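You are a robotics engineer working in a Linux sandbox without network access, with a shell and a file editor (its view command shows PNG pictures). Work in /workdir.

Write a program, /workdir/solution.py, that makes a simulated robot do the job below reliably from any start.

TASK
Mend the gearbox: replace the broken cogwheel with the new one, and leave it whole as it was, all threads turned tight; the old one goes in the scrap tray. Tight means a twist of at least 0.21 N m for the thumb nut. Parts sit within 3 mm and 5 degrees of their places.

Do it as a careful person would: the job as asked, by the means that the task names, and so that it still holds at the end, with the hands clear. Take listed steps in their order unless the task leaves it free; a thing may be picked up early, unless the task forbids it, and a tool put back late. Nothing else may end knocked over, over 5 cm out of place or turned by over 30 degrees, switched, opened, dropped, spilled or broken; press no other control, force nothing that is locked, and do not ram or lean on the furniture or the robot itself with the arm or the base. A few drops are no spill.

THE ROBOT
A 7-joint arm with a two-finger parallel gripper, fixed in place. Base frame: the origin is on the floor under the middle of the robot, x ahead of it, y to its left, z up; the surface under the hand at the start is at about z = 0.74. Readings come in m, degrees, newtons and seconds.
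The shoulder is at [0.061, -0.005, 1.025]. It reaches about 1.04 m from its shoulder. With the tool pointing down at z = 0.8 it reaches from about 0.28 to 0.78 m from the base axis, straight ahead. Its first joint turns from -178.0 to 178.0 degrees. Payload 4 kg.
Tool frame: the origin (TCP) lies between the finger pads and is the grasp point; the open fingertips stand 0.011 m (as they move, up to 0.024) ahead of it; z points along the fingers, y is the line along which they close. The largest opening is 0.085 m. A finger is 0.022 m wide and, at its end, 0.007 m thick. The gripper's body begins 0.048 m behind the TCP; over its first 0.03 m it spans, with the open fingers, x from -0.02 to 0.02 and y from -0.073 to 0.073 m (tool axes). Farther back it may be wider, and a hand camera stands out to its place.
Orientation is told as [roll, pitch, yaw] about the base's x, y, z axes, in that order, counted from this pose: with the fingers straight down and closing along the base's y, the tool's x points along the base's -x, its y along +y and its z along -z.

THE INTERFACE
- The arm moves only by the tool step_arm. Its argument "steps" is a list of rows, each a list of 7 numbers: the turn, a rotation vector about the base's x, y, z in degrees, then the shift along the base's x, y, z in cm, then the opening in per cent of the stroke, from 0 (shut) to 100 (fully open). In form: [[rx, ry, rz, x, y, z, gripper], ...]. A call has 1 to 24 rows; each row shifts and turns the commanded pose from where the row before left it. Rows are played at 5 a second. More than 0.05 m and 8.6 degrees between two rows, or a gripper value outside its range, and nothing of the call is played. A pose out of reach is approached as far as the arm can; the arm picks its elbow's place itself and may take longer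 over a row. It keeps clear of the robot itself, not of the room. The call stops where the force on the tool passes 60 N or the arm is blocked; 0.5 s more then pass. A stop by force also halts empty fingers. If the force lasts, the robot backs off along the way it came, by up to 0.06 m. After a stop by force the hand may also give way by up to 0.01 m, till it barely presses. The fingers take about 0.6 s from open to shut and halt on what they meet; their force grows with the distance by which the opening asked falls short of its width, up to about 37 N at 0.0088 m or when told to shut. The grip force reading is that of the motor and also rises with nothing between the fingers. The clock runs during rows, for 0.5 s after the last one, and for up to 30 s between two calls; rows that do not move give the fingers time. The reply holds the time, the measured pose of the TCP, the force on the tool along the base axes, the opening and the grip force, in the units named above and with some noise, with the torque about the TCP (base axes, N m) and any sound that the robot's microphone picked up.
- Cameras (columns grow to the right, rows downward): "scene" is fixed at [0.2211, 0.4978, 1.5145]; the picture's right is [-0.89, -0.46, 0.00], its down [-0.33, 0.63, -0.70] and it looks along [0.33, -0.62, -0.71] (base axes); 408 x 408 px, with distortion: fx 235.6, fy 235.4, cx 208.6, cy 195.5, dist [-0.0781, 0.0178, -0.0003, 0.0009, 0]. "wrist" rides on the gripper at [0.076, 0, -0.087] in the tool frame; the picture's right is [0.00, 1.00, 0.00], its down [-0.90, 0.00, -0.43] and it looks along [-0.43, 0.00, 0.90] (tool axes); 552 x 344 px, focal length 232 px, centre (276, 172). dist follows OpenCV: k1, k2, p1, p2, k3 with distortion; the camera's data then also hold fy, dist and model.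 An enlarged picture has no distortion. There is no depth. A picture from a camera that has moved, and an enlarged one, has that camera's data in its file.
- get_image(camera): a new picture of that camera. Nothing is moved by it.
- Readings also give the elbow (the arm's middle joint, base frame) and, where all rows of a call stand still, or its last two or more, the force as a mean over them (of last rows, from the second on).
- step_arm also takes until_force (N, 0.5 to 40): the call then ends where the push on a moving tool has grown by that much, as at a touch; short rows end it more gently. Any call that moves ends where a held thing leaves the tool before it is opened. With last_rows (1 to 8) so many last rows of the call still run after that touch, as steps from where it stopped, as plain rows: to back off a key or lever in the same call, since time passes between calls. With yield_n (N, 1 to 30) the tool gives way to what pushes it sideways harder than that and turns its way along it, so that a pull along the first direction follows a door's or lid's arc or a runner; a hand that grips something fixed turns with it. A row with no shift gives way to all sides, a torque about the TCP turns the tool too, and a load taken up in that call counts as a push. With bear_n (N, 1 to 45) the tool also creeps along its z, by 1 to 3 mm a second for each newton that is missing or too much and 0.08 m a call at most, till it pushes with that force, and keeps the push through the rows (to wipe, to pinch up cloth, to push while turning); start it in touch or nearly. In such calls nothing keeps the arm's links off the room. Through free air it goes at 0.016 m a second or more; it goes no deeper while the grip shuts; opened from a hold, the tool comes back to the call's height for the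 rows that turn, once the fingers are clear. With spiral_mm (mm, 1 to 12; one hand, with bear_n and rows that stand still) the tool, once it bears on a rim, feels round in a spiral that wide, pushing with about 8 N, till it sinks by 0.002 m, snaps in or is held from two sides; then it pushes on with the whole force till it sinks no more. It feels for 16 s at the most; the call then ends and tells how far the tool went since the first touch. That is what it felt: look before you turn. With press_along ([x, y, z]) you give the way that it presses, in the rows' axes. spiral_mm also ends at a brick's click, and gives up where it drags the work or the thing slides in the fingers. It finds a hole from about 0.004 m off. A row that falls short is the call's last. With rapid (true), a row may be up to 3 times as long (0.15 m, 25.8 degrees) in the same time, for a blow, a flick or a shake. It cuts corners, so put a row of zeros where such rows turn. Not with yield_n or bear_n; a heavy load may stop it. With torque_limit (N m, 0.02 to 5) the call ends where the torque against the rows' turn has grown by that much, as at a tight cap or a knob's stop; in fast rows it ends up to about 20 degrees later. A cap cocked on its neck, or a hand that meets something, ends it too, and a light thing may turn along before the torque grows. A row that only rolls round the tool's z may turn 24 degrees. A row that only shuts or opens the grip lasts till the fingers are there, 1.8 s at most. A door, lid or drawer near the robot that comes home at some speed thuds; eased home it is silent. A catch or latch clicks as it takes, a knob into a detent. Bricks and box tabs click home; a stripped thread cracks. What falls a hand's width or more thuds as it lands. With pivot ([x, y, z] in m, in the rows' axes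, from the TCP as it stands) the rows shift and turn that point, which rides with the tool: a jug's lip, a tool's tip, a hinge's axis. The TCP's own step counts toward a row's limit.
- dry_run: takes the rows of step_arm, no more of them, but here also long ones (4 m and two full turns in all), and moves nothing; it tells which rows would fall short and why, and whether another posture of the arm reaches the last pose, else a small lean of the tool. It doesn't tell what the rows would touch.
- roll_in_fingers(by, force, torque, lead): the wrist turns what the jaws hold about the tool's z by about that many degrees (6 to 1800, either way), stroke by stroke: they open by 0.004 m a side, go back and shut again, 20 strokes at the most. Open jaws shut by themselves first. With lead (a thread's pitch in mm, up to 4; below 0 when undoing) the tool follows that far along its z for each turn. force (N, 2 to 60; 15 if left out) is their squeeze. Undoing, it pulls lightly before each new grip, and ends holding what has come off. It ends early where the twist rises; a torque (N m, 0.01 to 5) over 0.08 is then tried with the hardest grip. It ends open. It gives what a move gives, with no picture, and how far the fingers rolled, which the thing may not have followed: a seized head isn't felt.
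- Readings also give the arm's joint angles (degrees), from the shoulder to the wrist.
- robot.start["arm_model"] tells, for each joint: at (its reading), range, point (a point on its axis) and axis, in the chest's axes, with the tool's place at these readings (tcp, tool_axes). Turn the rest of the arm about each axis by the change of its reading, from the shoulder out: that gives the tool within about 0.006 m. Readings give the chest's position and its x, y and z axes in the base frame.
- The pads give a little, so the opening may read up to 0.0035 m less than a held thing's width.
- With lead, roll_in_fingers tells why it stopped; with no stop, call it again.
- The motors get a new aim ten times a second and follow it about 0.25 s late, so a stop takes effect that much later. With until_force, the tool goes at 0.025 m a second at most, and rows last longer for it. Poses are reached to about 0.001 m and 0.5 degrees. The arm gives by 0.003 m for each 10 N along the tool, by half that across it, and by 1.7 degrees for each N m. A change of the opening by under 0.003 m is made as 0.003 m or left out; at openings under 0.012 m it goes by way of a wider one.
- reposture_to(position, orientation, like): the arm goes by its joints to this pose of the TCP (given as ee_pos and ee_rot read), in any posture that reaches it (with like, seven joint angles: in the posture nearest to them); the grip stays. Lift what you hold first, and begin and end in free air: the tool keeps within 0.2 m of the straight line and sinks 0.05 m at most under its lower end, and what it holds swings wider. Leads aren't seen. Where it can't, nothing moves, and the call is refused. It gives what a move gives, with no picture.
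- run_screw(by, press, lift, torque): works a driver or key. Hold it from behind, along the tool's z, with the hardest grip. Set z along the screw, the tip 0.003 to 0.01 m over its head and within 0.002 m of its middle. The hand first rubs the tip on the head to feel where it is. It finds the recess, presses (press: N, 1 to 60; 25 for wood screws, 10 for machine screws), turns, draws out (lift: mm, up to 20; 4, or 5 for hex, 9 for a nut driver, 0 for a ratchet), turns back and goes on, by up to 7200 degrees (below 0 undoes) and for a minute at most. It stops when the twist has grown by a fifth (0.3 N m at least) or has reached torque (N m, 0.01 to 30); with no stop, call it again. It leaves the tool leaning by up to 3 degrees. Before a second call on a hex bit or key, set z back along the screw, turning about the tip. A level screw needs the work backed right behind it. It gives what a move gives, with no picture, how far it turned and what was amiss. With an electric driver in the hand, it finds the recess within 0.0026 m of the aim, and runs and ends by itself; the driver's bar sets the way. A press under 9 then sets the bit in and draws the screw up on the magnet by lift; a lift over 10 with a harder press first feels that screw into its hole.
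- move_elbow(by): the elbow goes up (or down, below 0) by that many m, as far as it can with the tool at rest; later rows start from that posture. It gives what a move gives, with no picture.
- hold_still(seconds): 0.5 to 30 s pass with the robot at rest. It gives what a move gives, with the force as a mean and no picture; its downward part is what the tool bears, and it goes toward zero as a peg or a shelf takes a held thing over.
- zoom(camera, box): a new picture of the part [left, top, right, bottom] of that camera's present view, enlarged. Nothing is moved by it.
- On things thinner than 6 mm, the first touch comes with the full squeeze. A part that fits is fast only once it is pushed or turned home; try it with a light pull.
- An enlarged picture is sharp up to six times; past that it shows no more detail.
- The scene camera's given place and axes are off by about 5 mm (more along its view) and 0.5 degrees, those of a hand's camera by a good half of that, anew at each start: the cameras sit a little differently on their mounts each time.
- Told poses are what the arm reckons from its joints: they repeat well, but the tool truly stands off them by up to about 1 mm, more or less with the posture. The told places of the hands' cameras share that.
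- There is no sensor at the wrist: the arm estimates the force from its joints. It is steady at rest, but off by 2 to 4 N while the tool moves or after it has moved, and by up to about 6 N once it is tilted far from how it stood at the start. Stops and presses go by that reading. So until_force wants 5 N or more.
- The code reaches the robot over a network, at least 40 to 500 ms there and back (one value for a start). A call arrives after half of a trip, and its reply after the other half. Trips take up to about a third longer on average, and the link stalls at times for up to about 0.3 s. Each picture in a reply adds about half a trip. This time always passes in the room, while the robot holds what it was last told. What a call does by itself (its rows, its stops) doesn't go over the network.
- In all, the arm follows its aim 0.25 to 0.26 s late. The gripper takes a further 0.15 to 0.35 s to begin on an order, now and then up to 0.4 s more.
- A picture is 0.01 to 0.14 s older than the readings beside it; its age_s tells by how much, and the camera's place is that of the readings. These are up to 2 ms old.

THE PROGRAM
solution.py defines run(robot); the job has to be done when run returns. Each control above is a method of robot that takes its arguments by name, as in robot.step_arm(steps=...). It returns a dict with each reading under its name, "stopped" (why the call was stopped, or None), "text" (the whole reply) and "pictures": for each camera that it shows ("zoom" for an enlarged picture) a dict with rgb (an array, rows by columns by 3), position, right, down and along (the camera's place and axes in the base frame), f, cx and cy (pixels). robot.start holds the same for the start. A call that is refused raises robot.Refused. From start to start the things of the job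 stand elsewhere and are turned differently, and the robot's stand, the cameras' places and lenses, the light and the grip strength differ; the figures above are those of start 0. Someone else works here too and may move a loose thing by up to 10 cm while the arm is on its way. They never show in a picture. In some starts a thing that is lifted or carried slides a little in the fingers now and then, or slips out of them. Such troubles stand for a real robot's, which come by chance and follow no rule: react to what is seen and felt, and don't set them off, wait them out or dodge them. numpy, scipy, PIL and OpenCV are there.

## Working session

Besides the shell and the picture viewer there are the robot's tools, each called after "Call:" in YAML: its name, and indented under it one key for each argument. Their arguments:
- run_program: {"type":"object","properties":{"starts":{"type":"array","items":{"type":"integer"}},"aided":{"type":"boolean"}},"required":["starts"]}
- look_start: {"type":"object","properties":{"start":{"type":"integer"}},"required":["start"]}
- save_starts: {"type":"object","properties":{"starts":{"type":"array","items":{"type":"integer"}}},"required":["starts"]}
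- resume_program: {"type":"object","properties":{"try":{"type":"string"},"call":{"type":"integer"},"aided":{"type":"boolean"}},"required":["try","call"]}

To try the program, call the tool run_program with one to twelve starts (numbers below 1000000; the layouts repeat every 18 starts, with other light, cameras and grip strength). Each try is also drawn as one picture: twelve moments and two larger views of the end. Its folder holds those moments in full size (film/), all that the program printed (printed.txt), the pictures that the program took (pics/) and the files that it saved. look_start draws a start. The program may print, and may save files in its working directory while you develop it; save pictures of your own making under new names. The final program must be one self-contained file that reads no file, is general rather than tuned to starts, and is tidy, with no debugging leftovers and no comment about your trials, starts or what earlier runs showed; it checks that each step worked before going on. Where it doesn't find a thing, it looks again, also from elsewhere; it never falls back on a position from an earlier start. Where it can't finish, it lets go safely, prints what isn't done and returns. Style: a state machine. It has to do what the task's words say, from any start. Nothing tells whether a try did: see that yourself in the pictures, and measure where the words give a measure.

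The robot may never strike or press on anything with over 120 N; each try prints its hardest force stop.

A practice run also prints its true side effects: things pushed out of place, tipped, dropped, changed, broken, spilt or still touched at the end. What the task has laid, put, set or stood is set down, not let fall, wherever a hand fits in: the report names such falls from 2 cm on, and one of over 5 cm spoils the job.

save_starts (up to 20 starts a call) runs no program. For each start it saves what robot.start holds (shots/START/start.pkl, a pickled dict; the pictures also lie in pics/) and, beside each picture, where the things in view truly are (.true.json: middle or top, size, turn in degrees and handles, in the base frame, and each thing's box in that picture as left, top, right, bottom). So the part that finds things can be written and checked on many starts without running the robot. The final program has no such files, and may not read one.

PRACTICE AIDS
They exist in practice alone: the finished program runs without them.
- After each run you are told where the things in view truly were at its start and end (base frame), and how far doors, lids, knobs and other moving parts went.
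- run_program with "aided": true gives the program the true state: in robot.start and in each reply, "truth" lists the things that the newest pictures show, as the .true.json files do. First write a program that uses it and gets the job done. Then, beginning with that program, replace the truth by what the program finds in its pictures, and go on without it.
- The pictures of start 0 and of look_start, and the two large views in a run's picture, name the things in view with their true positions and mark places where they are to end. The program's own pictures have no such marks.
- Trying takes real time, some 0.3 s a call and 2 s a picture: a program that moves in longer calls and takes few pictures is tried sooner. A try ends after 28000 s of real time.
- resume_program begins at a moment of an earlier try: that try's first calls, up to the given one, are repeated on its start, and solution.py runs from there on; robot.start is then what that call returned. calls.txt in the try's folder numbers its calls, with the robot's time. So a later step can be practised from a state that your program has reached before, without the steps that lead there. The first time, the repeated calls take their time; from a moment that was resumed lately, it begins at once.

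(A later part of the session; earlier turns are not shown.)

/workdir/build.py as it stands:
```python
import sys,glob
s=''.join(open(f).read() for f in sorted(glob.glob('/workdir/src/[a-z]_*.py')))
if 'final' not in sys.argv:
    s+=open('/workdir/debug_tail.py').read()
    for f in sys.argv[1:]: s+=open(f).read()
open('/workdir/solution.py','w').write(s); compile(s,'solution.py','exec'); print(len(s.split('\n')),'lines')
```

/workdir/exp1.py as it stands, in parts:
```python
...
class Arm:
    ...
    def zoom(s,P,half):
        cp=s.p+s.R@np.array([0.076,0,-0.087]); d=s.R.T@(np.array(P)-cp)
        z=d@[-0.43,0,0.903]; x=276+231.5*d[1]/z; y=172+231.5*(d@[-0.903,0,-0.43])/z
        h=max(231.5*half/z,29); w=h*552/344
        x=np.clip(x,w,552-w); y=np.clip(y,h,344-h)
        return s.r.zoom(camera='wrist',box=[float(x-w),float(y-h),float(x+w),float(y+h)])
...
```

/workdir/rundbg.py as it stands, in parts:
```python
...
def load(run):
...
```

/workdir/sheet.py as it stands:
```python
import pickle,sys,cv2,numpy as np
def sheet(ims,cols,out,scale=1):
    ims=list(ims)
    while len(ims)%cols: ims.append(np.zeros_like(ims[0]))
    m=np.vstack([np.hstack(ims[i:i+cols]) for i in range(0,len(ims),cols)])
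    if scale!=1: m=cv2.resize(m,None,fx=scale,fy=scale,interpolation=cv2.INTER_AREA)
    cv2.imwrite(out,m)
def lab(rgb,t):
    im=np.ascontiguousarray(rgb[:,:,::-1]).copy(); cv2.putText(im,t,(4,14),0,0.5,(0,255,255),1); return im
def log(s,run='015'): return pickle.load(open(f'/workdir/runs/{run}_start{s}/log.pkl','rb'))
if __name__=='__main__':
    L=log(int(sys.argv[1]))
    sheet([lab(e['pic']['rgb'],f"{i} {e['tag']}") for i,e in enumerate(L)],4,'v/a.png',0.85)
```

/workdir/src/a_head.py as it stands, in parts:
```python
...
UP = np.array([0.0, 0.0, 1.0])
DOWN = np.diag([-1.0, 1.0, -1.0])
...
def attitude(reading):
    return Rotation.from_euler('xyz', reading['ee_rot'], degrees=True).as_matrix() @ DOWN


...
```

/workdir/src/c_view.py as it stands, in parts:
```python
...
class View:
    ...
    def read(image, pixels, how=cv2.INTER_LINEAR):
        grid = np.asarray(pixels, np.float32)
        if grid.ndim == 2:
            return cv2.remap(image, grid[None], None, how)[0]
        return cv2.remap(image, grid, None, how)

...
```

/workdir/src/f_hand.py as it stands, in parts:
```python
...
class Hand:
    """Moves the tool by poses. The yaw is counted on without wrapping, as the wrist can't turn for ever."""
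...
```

```bash
cd /workdir && sed -n 380,730p src/g_job.py; cat debug_tail.py; cat brief.py
```

```text
    def recover(self):
        """The part has slipped out of the fingers."""
        self.part.lies = Pose(at_height(self.hand.tcp, TABLE))
        self.hand.jaws((self.part.width + 20) * MM)
        self.leads = None
        return self.search

    def views_round(self, point, radius=None, turned=0):
        """Pictures of a place from four sides."""
        hand = self.hand
        out = at_height(point - hand.shoulder, 0)
        middle = hand.shoulder + out * np.clip(1, *np.array([0.36, 0.74]) / np.linalg.norm(out))
        easy = hand.easy_yaw(middle)
        hand.rise(TRAVEL)
        hand.opening = 100.0
        views = []
        for yaw in easy + turned + np.array([135, 45, -45, -135]) * (1 if hand.yaw > easy else -1):
            hand.travel(middle - 0.04 * spin(yaw)[:, 0], yaw, TABLE + 0.16)
            views.append(hand.look(point, radius))
        return views

    def examine(self, pose):
        """The part's exact pose near this one, and which way up it is, from enlarged pictures; or None."""
        shape = self.part.shape
        views = self.views_round(pose.point(0, shape.height / 2 / MM), shape.radius + 0.012)
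        return next(iter(fallen(views, shape, [pose], self.bench.white)), None)

    def look_around(self, near, turned=0):
        """The poses in which the part is found round a place."""
        part, white = self.part, self.bench.white
        middle = at_height(near.at, TABLE)
        views = self.views_round(middle, turned=turned)
        known = [self.place(other) for other in self.parts if other.shape is part.shape and other is not part]
        guesses = [near, self.seat(part), *rough_poses(views, part.shape, middle, white)]
        for pose in fallen(views, part.shape, guesses, white):
            if len(known) < 3 and all(np.linalg.norm((pose.at - other.at)[:2]) > 0.02 for other in known):
                known.append(pose)
                yield from filter(None, [self.examine(pose)])

    def possible_poses(self):
        """Where the missing part may be: round its last place first, and then all over the table."""
        last = self.place(self.part)
        yield from self.look_around(last)
        yield from self.look_around(last, 15)
        for sighting in sightings(self.overview(SURVEY + SURVEY_AGAIN), self.part.shape, self.bench.white)[:3]:
            if np.linalg.norm(self.bench.nearest_bare(sighting.at) - sighting.at) < 0.05:
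                yield from self.look_around(sighting)
        for way in range(0, 360, 60):
            yield from self.look_around(Pose(self.bench.nearest_bare(last.at + 0.19 * spin(way)[:, 0])))

    def search(self):
        part = self.part
        if self.leads is None:
            self.count_try()
            self.leads = self.possible_poses()
        lead = next(self.leads, None)
        if lead is None:
            raise Stuck(f'the {part.name} was not found where it can be taken')
        in_seat = np.linalg.norm(lead.at - self.seat(part).at) < 2.5 * MM and lead.slope < 0.5
        part.lies = None if in_seat else lead
        return self.approach

    # Carrying a part and putting it down

    @property
    def held(self):
        return self.hand.pose @ self.hold

    @property
    def skew(self):
        """How far the held part's axis is off the tool's."""
        return 180 - self.hold.slope

    def hang(self, axes):
        """How far the held part reaches below the TCP with the tool turned like this."""
        return -(axes @ self.hold.at)[2] - self.part.shape.lowest(axes @ self.hold.axes)

    def check_hold(self):
        """Measures how the part sits in the fingers, where it may have slid. Tells whether it could be made out."""
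        shape, pad = self.part.shape, self.part.pad * UP
        view = self.hand.look(self.held.point(0, 0.6 * shape.height / MM), shape.radius + 0.012)
        changes = [Pose(slide * MM * UP) for slide in (0, 3.5, -3.5, 7, -7, 10.5, -10.5)]
        changes += [Pose(pad, SWIVELS[angle]) @ Pose(-pad) for angle in (10, -10, 20, -20)]
        best = None
        for change in changes:
            pose = locate(view, shape, view.tool @ change @ self.hold, 0.012, self.bench.white, loose=4.0)
            if pose and (best is None or pose.score > best.score + 0.02):
                best = pose
            if best and best.score > 0.85:
                break
        if best:
            self.hold = view.tool.inverse @ best
        return best is not None

    def carry(self, point, yaw=None):
        hand = self.hand
        hand.travel(point, yaw, CARRY + max(self.hang(hand.axes), self.hang(tool_axes(hand.yaw, (0, 0)))))

    def rests(self, spot):
        """Ways to put the held part down: upright, nearly so, or as a step towards that on its side or back."""
        shape, hand = self.part.shape, self.hand
        level = tilted(-tilt_of(hand.axes @ self.hold.axes[:, 2])) @ hand.axes
        first = spot.yaw - heading(level @ self.hold.axes[:, 0]) if shape is BAR else 0
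        outward = spin(heading(spot.at - hand.shoulder))[:, 0]
        for rolled in range(0, 360, 180 if shape is BAR else 15):
            straight = spin(first + rolled) @ level
            for angle, swivel in SWIVELS.items():
                if abs(angle) <= 30 or (angle % 90 == 0 and not shape.period):
                    axes = straight @ swivel
                    up = axes @ self.hold.axes[:, 2]
                    middle = axes @ self.hold.point(0, shape.height / 2 / MM)
                    yield (abs(angle) * shape.radius / 0.015 + 30 * (abs(angle) == 90) * (up @ outward),
                           Pose(at_height(spot.at - middle, spot.at[2] + self.hang(axes)), axes))

    def lower_onto(self, spot):
        """Carries the part to a spot, feels it down and lets go. Tells whether it met nothing else on the way."""
        part, hand = self.part, self.hand
        self.carry(spot.at)
        if self.skew < 25:
            self.check_hold()
        tool = self.choose(self.rests(spot), hand.axes, HOVER, -0.024)
        if tool is None or not hand.descend(Pose(tool.at + HOVER * UP, tool.axes)):
            return False
        if not hand.feel(at_height(hand.aim, tool.at[2] - 0.009), 6.0) or hand.tcp[2] > tool.at[2] + 0.008:
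            return False
        held = self.held
        part.lies = held if held.slope > 45 else Pose(at_height(held.at, spot.at[2]), spin(held.yaw))
        self.let_go()
        return True

    def let_go(self):
        hand = self.hand
        hand.jaws((self.part.width + 16) * MM)
        hand.rise(max(hand.aim[2] + 0.03, TABLE + 0.11), rest=1)

    def set_down(self):
        """Puts the part on a free spot of the table. Tells whether it is then seen to stand there upright."""
        part = self.part
        while True:
            spot = self.spots.pop(part, None) or self.free_spot(part)
            if self.lower_onto(spot):
                break
            self.count_try()
            self.blocked.append(spot.at)
        if part.lies.slope > 45:
            return False
        self.hand.travel(part.lies.at)
        seen = self.see(part.lies, 0.018)
        if seen and self.skew > 25:
            seen = self.examine(seen)
        part.lies = seen or part.lies
        return seen is not None and seen.slope < 0.5

    def park(self):
        return self.finish_move if self.set_down() else self.search

    def regrip(self):
        self.count_try()
        return self.approach if self.set_down() else self.search

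    def find_tray(self):
        """Looks at the tray from its side, so that the hand doesn't hide it."""
        def leads():
            yield self.tray
            yield from sightings([self.hand.look()], TRAY, self.bench.white)[:1]
            yield from sightings(self.overview(SURVEY[::-1]), TRAY, self.bench.white)[:2]

        for lead in leads():
            yaw = self.hand.easy_yaw(lead.at)
            side = np.sign((self.gearbox.at - lead.at) @ spin(yaw)[:, 1])
            self.hand.travel(lead.at + spin(yaw) @ [0.04, 0.11 * side, 0], yaw, CARRY + self.old.grip)
            view = self.hand.look()
            tray = locate(view, TRAY, lead, 0.035, self.bench.white, turned=90)
            if tray:
                self.tray = tray
                return view
        raise Stuck('the scrap tray was not found')

    def in_tray(self):
        view = self.find_tray()
        pose = locate(view, OLD_COG, Pose(self.tray.at + TRAY_FLOOR * UP), 0.03, self.bench.white)
        self.old.lies = pose or self.old.lies
        return pose is not None

    def scrap(self):
        if self.skew > 10:
            return self.regrip
        self.find_tray()
        if not self.lower_onto(Pose(self.tray.at + TRAY_FLOOR * UP)):
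            self.count_try()
            return self.scrap
        return self.finish_move if self.in_tray() else self.search

    # Fitting a part

    def hold_is_fit(self):
        aside, out = (2.5, 3) if self.part.shape is NUT else (7, 5)
        x, _, z = self.hold.at
        return self.skew < 5 and abs(x) < aside * MM and abs(z - self.part.grip) < out * MM

    def pose_for(self, foot):
        """The tool's place, yaw and tilt that hold the part level and in line with the gearbox, its foot at `foot`."""
        yaw = self.work_yaw()
        if self.part.shape is BAR:
            yaw += nearest(self.gearbox.yaw - heading(tool_axes(yaw, (0, 0)) @ self.hold.axes[:, 0]), 180, 0)
        tilt = -tilt_of(tool_axes(yaw, (0, 0)) @ self.hold.axes[:, 2]) * (self.skew > 1)
        for _ in range(2):
            tilt = self.hand.lean(foot - tool_axes(yaw, tilt) @ self.hold.at, tilt)
        return foot - tool_axes(yaw, tilt) @ self.hold.at, yaw, tilt

    def insert(self):
        """Holds the part over its pin or stud, looks how it is held, and feels it down."""
        part, hand = self.part, self.hand
        if not self.hold_is_fit():
            return self.regrip
        self.carry(self.seat(part).at, self.work_yaw())
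        if self.check_gearbox():
            self.carry(self.seat(part).at, self.work_yaw())
        seat = self.seat(part)
        for along, across in NUDGES:
            if not self.check_hold() or not self.hold_is_fit():
                return self.regrip
            over = seat.point(along, part.entry + 5, across)
            hand.settle(*self.pose_for(over))
            gap = self.sink(seat)
            if part.shape is NUT and gap < part.entry + 0.8:
                return self.screw
            if part.shape is WHEEL and gap < 4:
                return self.press
            if gap < 1.8:
                return self.release
            hand.shift(over[2] - self.held.at[2], pace=0.01, rest=1)
        return self.regrip

    def sink(self, seat):
        """Feels the part down, turning it by thirds of a tooth where teeth meet. Tells how many mm it stays short."""
        part, hand = self.part, self.hand
        line = hand.aim
        for _ in range(6):
            hand.feel(at_height(line, hand.tcp[2] - (self.held.at[2] - seat.at[2]) - 0.006), 8.0)
            gap = (self.held.at[2] - seat.at[2]) / MM
            if not 1.8 <= gap < part.mesh + 2.5 or not part.mesh:
                break
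            hand.move(at_height(line, hand.tcp[2] + 2.5 * MM), tilt=hand.tilt)
            axis = hand.aim + hand.axes @ self.hold.at
            step = spin(0.3 * part.shape.period)
            line = axis + step @ (hand.aim - axis)
            hand.move(line, hand.yaw + 0.3 * part.shape.period, (step @ [*hand.tilt, 0])[:2])
        return gap

    def screw(self):
        """Starts the nut on its thread, tries it with a tug, and runs it down."""
        part, hand = self.part, self.hand
        seat = self.seat(part)
        middle, tilt = hand.easy_yaw(seat.at), hand.lean(seat.point(0, part.entry + 2) + part.grip * UP)
        height = hand.tcp[2]
        for push in (1.5, 2.5, 3.5):
            hand.move(at_height(hand.aim, height + 2 * MM), tilt=hand.tilt)
            hand.roll(middle + SWING - hand.yaw)
            hand.move(at_height(hand.aim, height - push * MM), tilt=hand.tilt)
            hand.roll(-2 * SWING, -PITCH * 2 * SWING / 360)
            hand.shift(push * MM)
            if not hand.tug():
                break
        else:
            hand.shift(0.01)
            return self.regrip
        part.lies = None
        home = seat.point(0, part.pinch + 1.5) + part.pad * tilted(tilt) @ UP
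        left = part.entry * MM - PITCH * 2 * SWING / 360
        while left > 0:
            hand.jaws(0.036)
            hand.roll(middle + SWING - hand.yaw)
            hand.settle(home + left * UP, tilt=tilt)
            self.close_on_nut()
            drop = min(left, PITCH * 2 * SWING / 360)
            hand.roll(-drop / PITCH * 360, -drop)
            left -= drop
        hand.jaws(0.036)
        hand.roll(middle - hand.yaw)
        hand.settle(home, tilt=tilt)
        return self.tighten

    def tighten(self):
        hand = self.hand
        for twist in TWISTS:
            place, yaw, tilt = hand.aim, hand.yaw, hand.tilt
            hand.reading = self.robot.roll_in_fingers(by=360, force=37, torque=twist, lead=PITCH / MM)
            tight = 'rose to the torque' in hand.reading['text']
            hand.resync(yaw)
            hand.jaws(0.04)
            if tight:
                return self.release
            hand.move(place, yaw, tilt)
        raise Stuck('a thumb nut does not get tight')

    def press(self):
        """Pushes the hand wheel onto its stub until it snaps and stands a tug."""
        hand = self.hand
        height = hand.tcp[2]
        for push in (13, 17, 21):
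            hand.move(at_height(hand.aim, height - push * MM), tilt=hand.tilt, pace=0.003, rest=1)
            hand.move(at_height(hand.aim, hand.tcp[2]), tilt=hand.tilt, rest=1)
            if not hand.tug():
                return self.release
        hand.shift(0.02)
        return self.regrip

    def release(self):
        """Lets go of the fitted part and looks whether it sits in its place."""
        self.part.lies = None
        seat = self.seat(self.part)
        self.let_go()
        self.hand.travel(seat.at, self.work_yaw())
        seen = self.see(seat, 0.006)
        return self.finish_move if seen and np.linalg.norm(seen.at - seat.at) < 2 * MM else self.search

    # The end

    def inspect(self):
        """A last look at the tray and at the gearbox."""
        if not self.in_tray():
            self.moves.append((self.old, self.scrap))
            return self.next_move
        self.hand.opening = 100.0
        self.hand.travel(self.gearbox.at, nearest(self.work_yaw() + 90, 180, self.hand.yaw), TABLE + 0.18)
        whole = fit([self.hand.look()], WHOLE_GEARBOX, self.gearbox, [3, 3, 0, 0, 0, 1]).score > 0.5
        print('The gearbox is mended.' if whole else 'All parts are fitted, but the gearbox does not look whole.')
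        return self.withdraw

    def give_up(self, why):
        print(f'Not finished: {why}.')
        for part, deliver in self.moves:
            print(f'Not done: {deliver.__name__} the {part.name}.')
        try:
            if self.hand.holding and self.part.lies:
                self.tries = 0
                self.set_down()
            self.hand.jaws(max(self.hand.width, 0.06))
            self.withdraw()
        except (Dropped, Stuck, self.robot.Refused):
            print('The hand could not be withdrawn.')

    def withdraw(self):
        self.hand.travel(np.array([0.48, 0.0, TABLE]), -180.0, SURVEY_HEIGHT)


def run(robot):
    Job(robot).run()


import pickle as _pk, time as _time, traceback as _tb
_LOG=open('log.txt','w'); _PICS=[]
def _log(*a): print(*a,file=_LOG,flush=True)
def _r(x,k=1): return np.round(np.asarray(x,float),k).tolist()
def _extra(r):
    std=('t:','ee_','wrist_f','ft_','width','gripper_f','joint','elbow','chest','taken','mean force')
    return [l[:90].replace('the force on the tool changed by as much as was asked; the commanded pose now lies','TOUCH')[:90] for l in r['text'].split('\n') if not l.startswith(std)] or ''
class _Spy:
    def __init__(s,r): s._r=r; s.n=0; s.truth=r.start.get('truth'); s.job=None
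    def __getattr__(s,k):
        f=getattr(s._r,k)
        if k in ('start','Refused'): return f
        def g(**kw):
            s.n+=1; r=f(**kw)
            if r.get('pictures'):
                s.truth=r.get('truth'); h=s.job.hand
                _PICS.append(dict(n=s.n,kind=k,reading={q:h.reading[q] for q in ('ee_pos','ee_rot','width','t')},mount=h.mount.copy(),truth=s.truth,hold=s.job.hold and (s.job.hold.at,s.job.hold.axes),part=s.job.part and s.job.part.name,state=getattr(s.job,'_st',''),white=s.job.bench and s.job.bench.white))
                p=s.job.part
                _log('    #%d %s'%(s.n,k),[(t['centre'],t['yaw'],t['tilt']) for t in s.truth or [] if p and 'centre' in t and t['name']==p.name.replace('new ','')])
            else:
                h=s.job.hand
                _log('    #%d %s'%(s.n,len(kw['steps']) if k=='step_arm' else k),r['t'],r['ee_pos'],'e',_r((np.array(r['ee_pos'])-h.aim)*1000),r['ee_rot'],'F',_r(r['wrist_force'],0),'w',r['width'],r['gripper_force'],'j',_r([r['joint angles'][i] for i in (2,3,6)],0),_extra(r))
            return r
        return g
_locate=locate; _quiet=[0]
def locate(view,shape,near,radius,white,turned=6.5,loose=0.0):
    if _quiet[0]: return _locate(view,shape,near,radius,white,turned,loose)
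    p=_locate(view,replace(shape,least=0.0),near,radius,white,turned,loose)
    _log('      locate',p and (_r(p.at,4),'d',_r((p.at-near.at)*1000),'yaw',round(p.yaw,1),'slope',round(p.slope),'s',round(p.score,2)))
    return p if p and p.score>shape.least else None
_fallen=fallen
def fallen(*a):
    r=_fallen(*a); _log('      fallen',[(_r(p.point(0,a[1].height*500),3),round(p.slope),round(p.score,2),round((p.score-.4)*p.count)) for p in r[:3]]); return r
_choose=Job.choose
def _chs(self,options,about,rise,t):
    r=_choose(self,options,about,rise,t)
    if r is None: _log('      choose None')
    else:
        y,tl=yaw_and_tilt(r.axes,self.hand.easy_yaw(r.at)); h=(r.inverse@self.part.lies) if rise==STAND_OFF else None
        _log('      choose','yaw%+.0f'%(y-self.hand.easy_yaw(r.at)),'tilt%.0f'%np.linalg.norm(tl),'cam%+.1f'%r.axes[2,0],'sw%.0f'%(180-h.slope) if h else 'slope%.0f'%(r@self.hold).slope,'room%.0f'%(1000*clearance(r.at+hand_points(self.part.width*MM)@r.axes.T,self.solids(self.part))))
    return r
Job.choose=_chs
_fit=fit
def fit(views,edges,pose,freedom,*a,**k):
    r=_fit(views,edges,pose,freedom,*a,**k)
    if freedom==[3,3,0,0,0,1]: _log('      plate',round(r.score,2),_r((r.at-pose.at)*1000))
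    return r
_sightings=sightings
def sightings(*a,**k):
    r=_sightings(*a,**k); _log('      sightings',[(_r(p.at,3),round(float(p.score),2)) for p in r[:4]]); return r
def _wrap(name):
    f=getattr(Job,name)
    def g(self,*a):
        self._st=name; _log('==',name,self.part and self.part.name,self.hand.reading['t'],'call',self.robot.n,*a); r=f(self,*a)
        if name=='calibrate': _log('   gearbox',_r(self.gearbox.at,4),round(self.gearbox.yaw,2),round(self.gearbox.score,2),'mount',_r(self.hand.mount,2))
        if name=='plan': _log('   spots',[(p.name,_r(s.at[:2],3),round(s.yaw)) for p,s in self.spots.items()])
        return r
    g.__name__=name; setattr(Job,name,g)
for _n in 'survey calibrate plan approach search grasp miss drag unscrew lift recover park regrip scrap insert screw tighten press release inspect give_up'.split(): _wrap(_n)
_ch=Job.check_hold
def _check(self):
    _quiet[0]=1; r=_ch(self); _quiet[0]=0; _log('      hold',r,_r(self.hold.at*1000),_r(np.degrees(self.hold.axes[:2,2])),'s%.2f'%self.hold.score); return r
Job.check_hold=_check
def run(robot):
    spy=_Spy(robot); job=spy.job=Job(spy)
    try: job.run()
    finally: _pk.dump(_PICS,open('pics.pkl','wb'))
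import sys,re
def brief(run,full=False):
    L=open(f'/workdir/runs/{run}/log.txt').read().split('\n'); out=[]; seen={}
    for l in L:
        if l.startswith('=='):
            w=l.split(); st=w[1]; i=w.index('call'); part=' '.join(w[2:i-1]); out.append([st,part,w[i-1],w[i+1],' '.join(w[i+2:]),[]])
        elif out and l.strip():
            t=l.strip()
            if t.startswith('locate'):
                m=re.search(r"'s', ([\d.]+)",t); out[-1][5].append('s'+m.group(1) if m else 'sNone')
            elif t.startswith('hold'): out[-1][5].append(t.replace('hold ','H').replace(' ',''))
            elif t.startswith('gearbox'): out[-1][5].append(t)
            elif t.startswith(('fallen','DROP','TRUE')): out[-1][5].append(re.sub(r'\),\(\[.*',')',t.replace(', ',',')).replace('.0,',',').replace('.0]',']'))
            elif t.startswith('choose') and not re.search(r'tilt[0-3] .*(sw|slope)[0-3] ',t): out[-1][5].append(t.replace('choose ','<')+'>')
            elif t.startswith('plate') and (float(t.split()[1])<0.3 or full): out[-1][5].append(t.replace(' ',''))
            elif t.startswith('sightings'): out[-1][5].append(t.replace(' ',''))
            elif t.startswith('#'):
                for k in ('left the tool','thud','crack','out of reach','blocked','passed','Refused','fingers rolled'):
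                    if k in t: out[-1][5].append(t.split()[0]+':'+(k if k!='fingers rolled' else re.search(r"rolled: ([-\d.]+)",t).group(0)+('' if 'rose to the torque' in t else ' NOTIGHT')))
    return out
if __name__=='__main__':
    full='-f' in sys.argv
    for run in [a for a in sys.argv[1:] if a[0]!='-']:
        o=brief(run.replace('runs/','')); print('#####',run,o[-1][2],'s',o[-1][3],'calls')
        odd=0
        for k,(st,part,t,c,x,ev) in enumerate(o):
            low=[e for e in ev if re.fullmatch(r's(None|0\.[0-6]\d?|0\.0)',e)]
            holds=[e for e in ev if e.startswith('H')]
            big=[h for h in holds if 'False' in h or max(abs(float(v)) for v in re.findall(r'-?\d+\.\d',h)[:2]+re.findall(r'-?\d+\.\d',h)[3:5])>3]
            flag=st in('search','recover','regrip','miss','give_up') or (low and st not in('scrap','inspect')) or len(holds)>1 or big or any(e[0] in '<Dp' for e in ev) or any(e[0]=='#' and ('rolled' not in e or 'NOT' in e) for e in ev) or (k and o[k-1][0]==st) or (st=='approach' and k and o[k-1][0]=='grasp')
            if flag or full: print(' ',st,part,t,'#'+c,x,' '.join(ev)[:330])
```

```bash
cd /workdir && ls runs | tail -12 && grep -n -B14 -A10 '#924 ' runs/023_start25/log.txt | cut -c1-260; cat t10.py; cat rundbg.py; ls runs/023_start25 runs/023_start25/pics | head -30
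```

```text
021_start13
021_start14
021_start15
021_start16
022_start18
022_start19
022_start24
022_start25
023_start18
023_start19
023_start24
023_start25
1193-    #915 12 1905.9 [0.5177, 0.2634, 0.9003] e [1.7, 0.2, 0.3] [0.3, 0.4, -107.9] F [2.0, -1.0, -0.0] w 0.0851 0.1 j [11.0, 83.0, 49.0] 
1194-    #916 2 1907.2 [0.515, 0.263, 0.8997] e [-1.0, -0.2, -0.3] [-0.2, -0.2, -108.0] F [2.0, -0.0, -1.0] w 0.0851 0.1 j [13.0, 83.0, 49.0] 
1195-    #917 2 1908.4 [0.5167, 0.263, 0.9004] e [0.7, -0.2, 0.4] [-0.2, -0.1, -108.1] F [1.0, -0.0, -1.0] w 0.0851 0.1 j [13.0, 82.0, 49.0] 
1196-    #918 zoom [([0.504, 0.226, 0.761], 33.0, 87)]
1197-    #919 12 1912.1 [0.4663, 0.2379, 0.9004] e [0.7, 0.3, 0.4] [0.0, 0.1, -18.3] F [2.0, 2.0, 0.0] w 0.0851 0.2 j [-10.0, 94.0, 126.0] 
1198-    #920 zoom [([0.504, 0.226, 0.761], 33.0, 87)]
1199-      fallen [([0.503, 0.225, 0.761], 87, 0.61, 67)]
1200-== approach hand wheel 1912.1 call 920
1201-      choose yaw+93 tilt53 cam+0.8 sw35 room4
1202-    #921 7 1914.8 [0.4998, 0.2337, 0.8719] e [-0.1, 1.1, -0.1] [-0.1, 0.0, -62.2] F [2.0, 2.0, -0.0] w 0.0633 0.0 j [1.0, 91.0, 90.0] 
1203-    #922 2 1915.9 [0.5004, 0.2324, 0.8724] e [0.5, -0.2, 0.4] [-0.1, 0.0, -62.1] F [3.0, 2.0, -0.0] w 0.0633 0.0 j [0.0, 91.0, 90.0] 
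1204-== grasp hand wheel 1915.9 call 922
1205-      choose yaw+93 tilt53 cam+0.8 sw35 room4
1206-    #923 7 1918.3 [0.5154, 0.194, 0.8725] e [0.6, -0.4, 0.5] [9.9, 52.2, -57.2] F [1.0, 0.0, 2.0] w 0.0633 0.1 j [-24.0, 85.0, 136.0] 
1207:    #924 3 1919.8 [0.5163, 0.1932, 0.7923] e [1.5, -1.2, 5.9] [10.4, 49.9, -57.3] F [-1.0, -1.0, 18.0] w 0.0633 0.1 j [-22.0, 86.0, 142.0] 
1208-    #925 2 1921.0 [0.5162, 0.193, 0.7919] e [1.4, -1.4, 5.5] [10.4, 49.7, -57.2] F [-3.0, -3.0, 29.0] w 0.0633 0.0 j [-22.0, 86.0, 142.0] 
1209-    #926 2 1922.3 [0.5162, 0.1931, 0.7922] e [1.4, -1.3, 5.8] [10.5, 50.0, -57.0] F [-7.0, -4.0, 41.0] w 0.0633 0.0 j [-22.0, 86.0, 142.0] 
1210-    #927 2 1923.5 [0.5163, 0.1931, 0.7921] e [1.5, -1.3, 5.7] [10.9, 50.0, -56.8] F [-7.0, -4.0, 53.0] w 0.0633 0.0 j [-22.0, 86.0, 143.0] 
1211-    #928 2 1924.7 [0.5171, 0.1923, 0.7909] e [2.3, -2.1, 4.5] [10.7, 48.7, -57.0] F [1.0, -0.0, 3.0] w 0.0633 0.1 j [-22.0, 87.0, 142.0] ['stops so far: 1, the hardest at 63 N', 'stopped in row 2: the force on the tool passed its limit at 63 N (the readin
1212-    #929 2 1925.8 [0.5168, 0.1943, 0.7952] e [2.0, -0.1, 8.8] [10.9, 51.6, -56.7] F [-2.0, -2.0, 19.0] w 0.0633 0.1 j [-23.0, 86.0, 142.0] ['stops so far: 1, the hardest at 63 N']
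1213-    #930 7 1927.4 [0.5185, 0.1949, 0.7931] e [10.7, -18.1, 21.8] [11.4, 50.1, -57.0] F [1.0, -0.0, 3.0] w 0.0633 0.1 j [-23.0, 87.0, 142.0] ['stops so far: 1, the hardest at 63 N', 'stopped in row 4: the force on the tool changed by as much as was asked; 
1214-    #931 7 1928.8 [0.5158, 0.1986, 0.7911] e [8.0, -14.4, 19.8] [11.2, 50.4, -56.9] F [-2.0, -0.0, 7.0] w 0.0633 0.0 j [-23.0, 87.0, 142.0] ['stops so far: 1, the hardest at 63 N', 'stopped in row 3: the force on the tool changed by as much as was asked; 
1215-    #932 6 1930.4 [0.5151, 0.2009, 0.7882] e [7.3, -12.1, 16.9] [11.1, 50.0, -57.1] F [1.0, -0.0, 7.0] w 0.0633 0.1 j [-23.0, 87.0, 142.0] ['stops so far: 1, the hardest at 63 N', 'stopped in row 3: the force on the tool changed by as much as was asked; t
1216-    #933 5 1931.8 [0.5155, 0.2011, 0.7889] e [7.7, -11.9, 17.6] [11.0, 50.2, -56.8] F [0.0, 2.0, 6.0] w 0.0633 0.0 j [-23.0, 87.0, 142.0] ['stops so far: 1, the hardest at 63 N', 'stopped in row 3: the force on the tool changed by as much as was asked; th
1217-== miss hand wheel 1931.8 call 933
exec(open('/workdir/rundbg.py').read())
import sys
def show(items,out,cols=3):
    ims=[]
    for run,n in items:
        E=load(run); k=min(q for q in E if q>=n); e=E[k]
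        im=e['pic']['rgb'][:,:,::-1].copy()
        if im.shape[:2]!=(344,552):
            s=min(344/im.shape[0],552/im.shape[1]); im=cv2.resize(im,None,fx=s,fy=s,interpolation=cv2.INTER_AREA); c=np.zeros((344,552,3),np.uint8); c[:im.shape[0],:im.shape[1]]=im[:344,:552]; im=c
        cv2.putText(im,f"{run} #{k} {e['state']}",(4,14),0,0.5,(0,0,255),1); ims.append(im)
        nm=(e['part'] or '').replace('new ','')
        print(run,k,e['state'],e['part'],e['reading']['ee_pos'],e['reading']['width'],[(t['centre'],t['yaw'],t['tilt']) for t in T(e,nm)] if e['truth'] else '')
    while len(ims)%cols: ims.append(np.zeros((344,552,3),np.uint8))
    cv2.imwrite(out,np.vstack([np.hstack(ims[i:i+cols]) for i in range(0,len(ims),cols)]))
if __name__=='__main__':
    show([(a.split(':')[0],int(a.split(':')[1])) for a in sys.argv[1:]],'v/a.png')
exec(open('/workdir/dbg.py').read())
def load(run):
    L=pickle.load(open(f'/workdir/runs/{run}/pics.pkl','rb'))
    fs=sorted(f[:-4] for f in glob.glob(f'/workdir/runs/{run}/pics/*.png') if '/000_' not in f)
    out=[]
    for e,f in zip(L,fs):
        d=json.load(open(f+'.json')); d['rgb']=cv2.imread(f+'.png')[:,:,::-1].copy()
        e['pic']=d; e['file']=f; out.append(e)
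    assert len(L)==len(fs),(len(L),len(fs))
    return {e['n']:e for e in out}
def V(e,mount=None): return View(e['pic'],e['reading'],e['mount'] if mount is None else mount)
runs/023_start25:
calls.txt
film
film.png
log.txt
pics
pics.pkl
printed.txt
solution.py

runs/023_start25/pics:
000_scene.json
000_scene.png
000_wrist.json
000_wrist.png
005_wrist.json
005_wrist.png
007_wrist.json
007_wrist.png
011_wrist.json
011_wrist.png
013_wrist.json
013_wrist.png
017_wrist.json
017_wrist.png
019_wrist.json
019_wrist.png
022_wrist.json
022_wrist.png
026_wrist.json
```

```bash
cd /workdir && sed -i "s|fs=sorted(f\[:-4\] for f in glob.glob(f'/workdir/runs/{run}/pics/\*.png') if '/000_' not in f)|fs=sorted((f[:-4] for f in glob.glob(f'/workdir/runs/{run}/pics/*.png') if '/000_' not in f),key=lambda f:int(f.split('/')[-1].split('_')[0]))|" rundbg.py && cat rundbg.py | head -5 && cat dbg.py | head -30; grep -E 'gearbox|spots' runs/023_start25/log.txt | head; cat > t30.py <<'E'
exec(open('/workdir/rundbg.py').read())
E=load('023_start25')
e=E[920]
for t in e['truth']: print(t['name'],t.get('centre'),t.get('yaw'),t.get('tilt'),t.get('size'))
R=attitude({'ee_rot':[10.4,49.9,-57.3]}); p=np.array([0.5162,0.193,0.792])
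print(R.round(2))
for z in (0,-.05,-.1,-.15,-.2,-.25): print(z,(p+R[:,2]*z).round(3))
m=pickle.load(open('shots/0/start.pkl','rb'))['arm_model'] if 1 else 0
print(m)
E
python3 t30.py; grep -E '^92[0-9]' runs/023_start25/calls.txt | cut -c1-300; grep '#928 ' runs/023_start25/log.txt
```

```text
exec(open('/workdir/dbg.py').read())
def load(run):
    L=pickle.load(open(f'/workdir/runs/{run}/pics.pkl','rb'))
    fs=sorted((f[:-4] for f in glob.glob(f'/workdir/runs/{run}/pics/*.png') if '/000_' not in f),key=lambda f:int(f.split('/')[-1].split('_')[0]))
    out=[]
import json,glob,pickle,time
for f in sorted(glob.glob('/workdir/src/[a-e]_*.py')): exec(open(f).read())
from sheet import *
def T(e,n): return [t for t in e['truth'] if t['name']==n and 'centre' in t]
def filepic(path,width=0.04,wrist=None):
    d=json.load(open(path+'.json')); d['rgb']=cv2.imread(path+'.png')[:,:,::-1].copy()
    w=json.load(open(wrist+'.json')) if wrist else d
    Rc=np.array([w['right'],w['down'],w['along']]); T=np.array([[0,1,0],[-0.9028,0,-0.430],[-0.430,0,0.9028]])
    R=Rc.T@T; rd=dict(ee_rot=Rotation.from_matrix(R@DOWN).as_euler('xyz',degrees=True),ee_pos=np.array(w['position'])-R@[0.0763,0,-0.0865],width=width)
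    return d,rd
def draw(v,pairs,t='',k=1):
    im=(v.rgb[:,:,::-1]*255).astype(np.uint8).copy(); m=cv2.morphologyEx(v.clear,cv2.MORPH_GRADIENT,np.ones((2,2),np.uint8))>0; im[m]=(255,0,255)
    if k!=1: im=cv2.resize(im,None,fx=k,fy=k,interpolation=cv2.INTER_CUBIC)
    for e,p in pairs:
        P,N,sh=v.showing(e,p)
        for q in v.project(P[sh]):
            if abs(q).max()<2000: cv2.circle(im,tuple(np.rint(((q+.5)*k-.5)*16).astype(int)),12,(0,255,0) ,-1,cv2.LINE_AA,4)
    cv2.putText(im,t,(4,14),0,0.5,(0,255,255),1); return im
def flat(v,c,z,half,n=250,yaw=0):
    g=np.arange(-n,n+1)*half/n; X,Y=np.meshgrid(g,g); return v.read(v.rgb,v.project(np.dstack([X,Y,0*X])@spin(yaw).T+[c[0],c[1],z]),cv2.INTER_CUBIC)
def resid(v,e,p,reach=1.2):
    t=v.trace(e,p,reach*MM)
    if t is None: return np.zeros((0,3))
    i,f,a,w,sz=t; P,N,_=v.showing(e,p); q=v.project(P[i]); g=np.sum((v.project(P[i]+N[i]*MM)-q)*a,1)
    near=np.sum((v.eye-P[i])*N[i],1)>0
    return np.c_[np.sum((f-q)*a,1)/g,w,near]
def rep(name,rs):
    r=np.vstack(rs); s=name
    for k in (0,1):
        q=r[(r[:,2]==k)]
   gearbox [0.5821, 0.1024, 0.74] -129.95 0.81 mount [1.98, 2.19, 1.6, 0.02, 0.02, -0.06]
   spots [('bearing bar', [0.472, 0.218], -110), ('output gear', [0.468, -0.102], -130), ('hand wheel', [0.66, -0.014], -130), ('thumb nut', [0.524, 0.414], -130), ('thumb nut', [0.508, -0.202], -130)]
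gearbox base [0.582, 0.102, 0.777] -130.0 0 [0.276, 0.1, 0.074]
pinion gear [0.616, 0.142, 0.789] -131.0 0 [0.045, 0.045, 0.062]
cogwheel [0.577, 0.096, 0.777] 62.0 0 [0.085, 0.085, 0.037]
output gear [0.543, 0.056, 0.782] -137.0 0 [0.075, 0.075, 0.025]
bearing bar [0.582, 0.102, 0.801] -130.0 0 [0.26, 0.032, 0.01]
thumb nut [0.656, 0.191, 0.813] 121.0 0 [0.028, 0.027, 0.015]
thumb nut [0.508, 0.014, 0.813] -151.0 0 [0.028, 0.027, 0.015]
hand wheel [0.504, 0.226, 0.761] 33.0 87 [0.044, 0.043, 0.016]
broken cogwheel [0.665, -0.16, 0.762] 152.0 0 [0.085, 0.085, 0.037]
scrap tray None -90.0 None [0.13, 0.116]
leaflet [0.834, 0.156, 0.873] -93.0 0 [0.42, 0.193, 0.265]
[[-0.35  0.9  -0.25]
 [ 0.54  0.42  0.73]
 [ 0.76  0.12 -0.63]]
0 [0.516 0.193 0.792]
-0.05 [0.529 0.156 0.824]
-0.1 [0.542 0.12  0.855]
-0.15 [0.554 0.083 0.887]
-0.2 [0.567 0.047 0.919]
-0.25 [0.58 0.01 0.95]
{'at': [10.4, 12.36, 25.28, 85.53, -5.31, 83.29, -165.02], 'range': [[-175.0, 175.0], [-126.0, 126.0], [-175.0, 175.0], [2.0, 145.0], [-175.0, 175.0], [-117.0, 117.0], [-175.0, 175.0]], 'point': [[0.06, 0.0, -0.1284], [0.061, -0.0053, 0.0], [0.1064, -0.0034, 0.2055], [0.1523, 0.0109, 0.4104], [0.3538, -0.0365, 0.3855], [0.4555, -0.0636, 0.3731], [0.4556, -0.0633, 0.2057]], 'axis': [[0.0, 0.0, 1.0], [-0.1805, 0.9836, 0.0], [-0.2105, -0.0386, -0.9768], [0.2471, 0.9647, -0.0914], [-0.9594, 0.2568, 0.1168], [0.2586, 0.966, 0.0005], [-0.0001, -0.0004, 1.0]], 'slides': [False, False, False, False, False, False, False], 'tcp': [0.4556, -0.0632, 0.0636], 'tool_axes': [[-1.0, 0.0001, -0.0001], [0.0001, 1.0, 0.0004], [0.0001, 0.0004, -1.0]]}
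920 1912.4 s zoom
921 1914.8 s step_arm
922 1915.9 s step_arm
923 1918.3 s step_arm
924 1919.8 s step_arm
925 1921.0 s step_arm
926 1922.3 s step_arm
927 1923.5 s step_arm
928 1924.7 s step_arm
929 1925.8 s step_arm
    #928 2 1924.7 [0.5171, 0.1923, 0.7909] e [2.3, -2.1, 4.5] [10.7, 48.7, -57.0] F [1.0, -0.0, 3.0] w 0.0633 0.1 j [-22.0, 87.0, 142.0] ['stops so far: 1, the hardest at 63 N', 'stopped in row 2: the force on the tool passed its limit at 63 N (the readings are from af']
```

View /workdir/runs/023_start25/film.png

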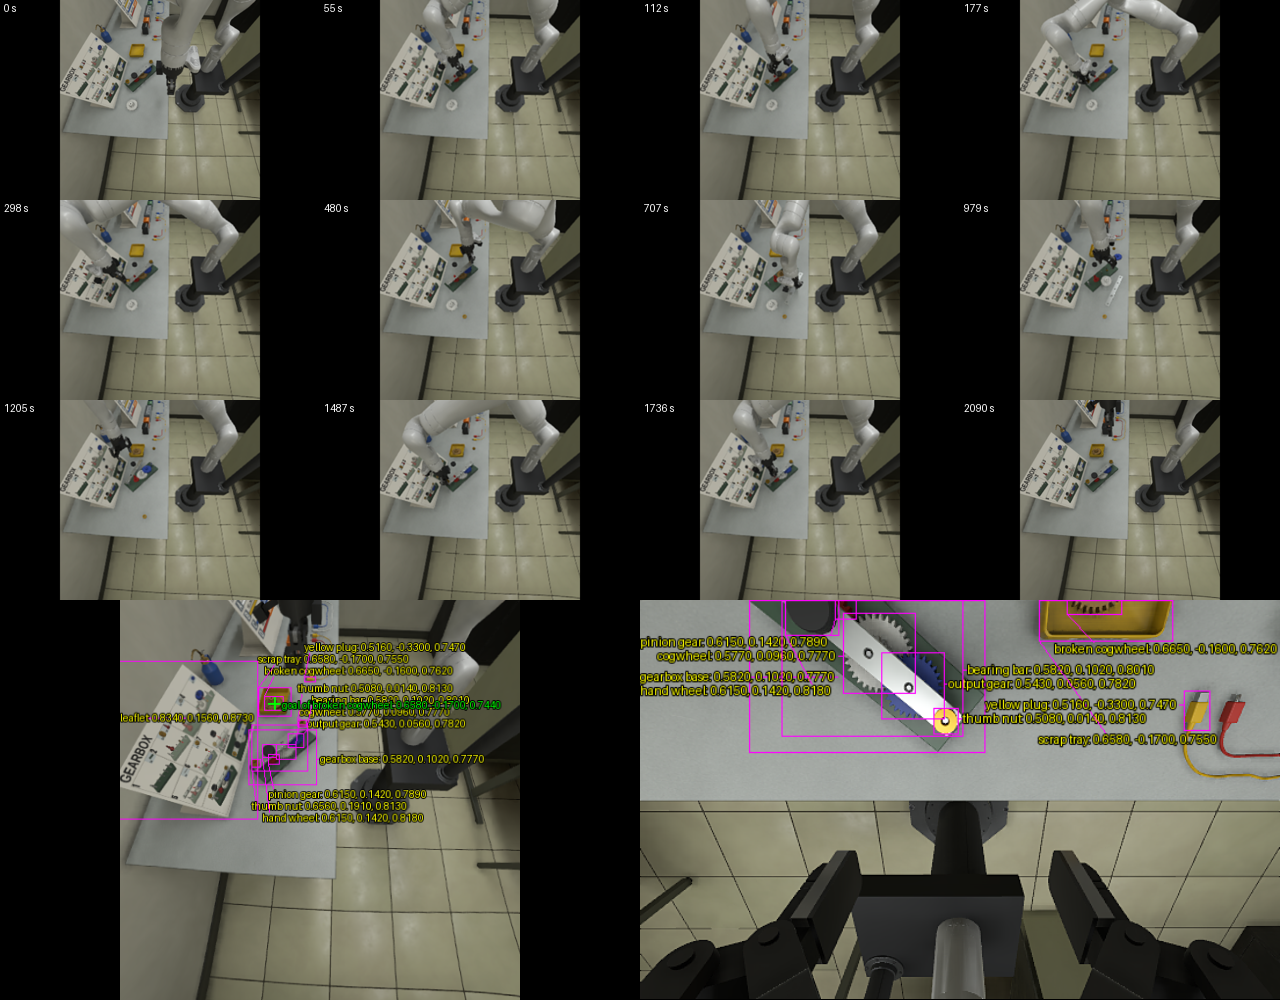

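```bash
cd /workdir && cat > exp_hand.py <<'E'

def run(robot):
    import pickle
    hand=Hand(robot); out=[]
    sc=robot.start['pictures']['scene']; eye=np.array(sc['position']); along=np.array(sc['along'])
    A=np.array([sc['right'],sc['down'],sc['along']])
    p=np.array([0.42,0.2,1.12])
    d=(p+[0,0,0.08])-eye; d/=np.linalg.norm(d)
    # tool y along d, z as much down as possible
    z=-UP+d*(d@UP); z/=np.linalg.norm(z)
    for k,(x_or_y,sg) in enumerate((('y',1),('x',1),('y',-1))):
        if x_or_y=='y': y=sg*d; x=np.cross(y,z)
        else: x=sg*d; y=np.cross(z,x)
        R=np.c_[x,y,z]
        eul=Rotation.from_matrix(R@DOWN).as_euler('xyz',degrees=True)
        try: r=robot.reposture_to(position=[float(v) for v in p],orientation=[float(v) for v in eul])
        except robot.Refused as e: print('refused',e); continue
        q=A@(p-0.08*z-eye); c=np.array([sc['cx'],sc['cy']])+sc['f']*q[:2]/q[2]; h=sc['f']*0.16/q[2]
        c=np.clip(c,h,408-h)
        rr=robot.zoom(camera='scene',box=[float(v) for v in (*(c-h),*(c+h))])
        out.append((r['ee_pos'],r['ee_rot'],r['width'],next(iter(rr['pictures'].values()))))
    pickle.dump(out,open('hand.pkl','wb'))
E
python3 build.py exp_hand.py
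```

```text
1596 lines
```

Call:
run_program:
  starts: [0]
  aided: true

```text
start 0: the program ran to its end; ended at 20 s after 6 calls; force stops 0; side effects: none; picture: runs/024_start0/film.png
truly, at the start (base frame, m): gearbox base middle [0.534, 0.016, 0.777], turned -110.0 degrees; pinion gear middle [0.552, 0.065, 0.789], turned -110.0 degrees; cogwheel middle [0.624, 0.259, 0.758], turned 69.0 degrees; output gear middle [0.513, -0.041, 0.782], turned -110.0 degrees; bearing bar middle [0.534, 0.016, 0.801], turned -110.0 degrees; thumb nut middle [0.574, 0.124, 0.813], turned -110.0 degrees; thumb nut middle [0.495, -0.092, 0.813], turned -110.0 degrees; hand wheel middle [0.552, 0.065, 0.818], turned -110.0 degrees; broken cogwheel middle [0.532, 0.008, 0.777], turned -110.0 degrees; scrap tray top [0.658, -0.22, 0.744], turned -90.0 degrees; scrap tray middle [0.658, -0.22, 0.755], turned -90.0 degrees
truly, at the end (base frame, m): gearbox base middle [0.534, 0.016, 0.777], turned -110.0 degrees; pinion gear middle [0.552, 0.065, 0.789], turned -110.0 degrees; cogwheel middle [0.624, 0.259, 0.758], turned 69.0 degrees; output gear middle [0.513, -0.041, 0.782], turned -110.0 degrees; bearing bar middle [0.534, 0.016, 0.801], turned -110.0 degrees; thumb nut middle [0.574, 0.124, 0.813], turned -110.0 degrees; thumb nut middle [0.495, -0.092, 0.813], turned -110.0 degrees; hand wheel middle [0.552, 0.065, 0.818], turned -110.0 degrees; broken cogwheel middle [0.532, 0.008, 0.777], turned -110.0 degrees
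```

```bash
cd /workdir && cat runs/024_start0/printed.txt; cat > t31.py <<'E'
exec(open('/workdir/dbg.py').read())
L=pickle.load(open('runs/024_start0/hand.pkl','rb')); ims=[]
for pos,rot,w,pic in L:
    R=attitude({'ee_rot':rot}); A=np.array([pic['right'],pic['down'],pic['along']]); eye=np.array(pic['position'])
    im=np.asarray(pic['rgb'])[:,:,::-1].copy(); k=640/im.shape[0]; im=cv2.resize(im,None,fx=k,fy=k,interpolation=cv2.INTER_CUBIC)
    im=(255*(im/255.)**0.6).astype(np.uint8)
    def P(p):
        q=A@(np.array(pos)+R@np.array(p)-eye); return tuple(int(v) for v in (np.array([pic['cx'],pic['cy']])+pic['f']*q[:2]/q[2])*k)
    ax=0 if abs(R[:,1]@A[2])>0.7 else 1
    for a in np.arange(-0.1,0.101,0.02):
        for z in np.arange(-0.24,0.021,0.02):
            p=[0,0,z]; p[ax]=a; cv2.circle(im,P(p),2,(0,0,255) if abs(a)<1e-6 or abs(z+0.1)<1e-6 or abs(z)<1e-6 else (0,255,0),-1)
    ims.append(im)
cv2.imwrite('v/a.png',np.hstack(ims))
E
python3 t31.py
```

```text
(no output)
```

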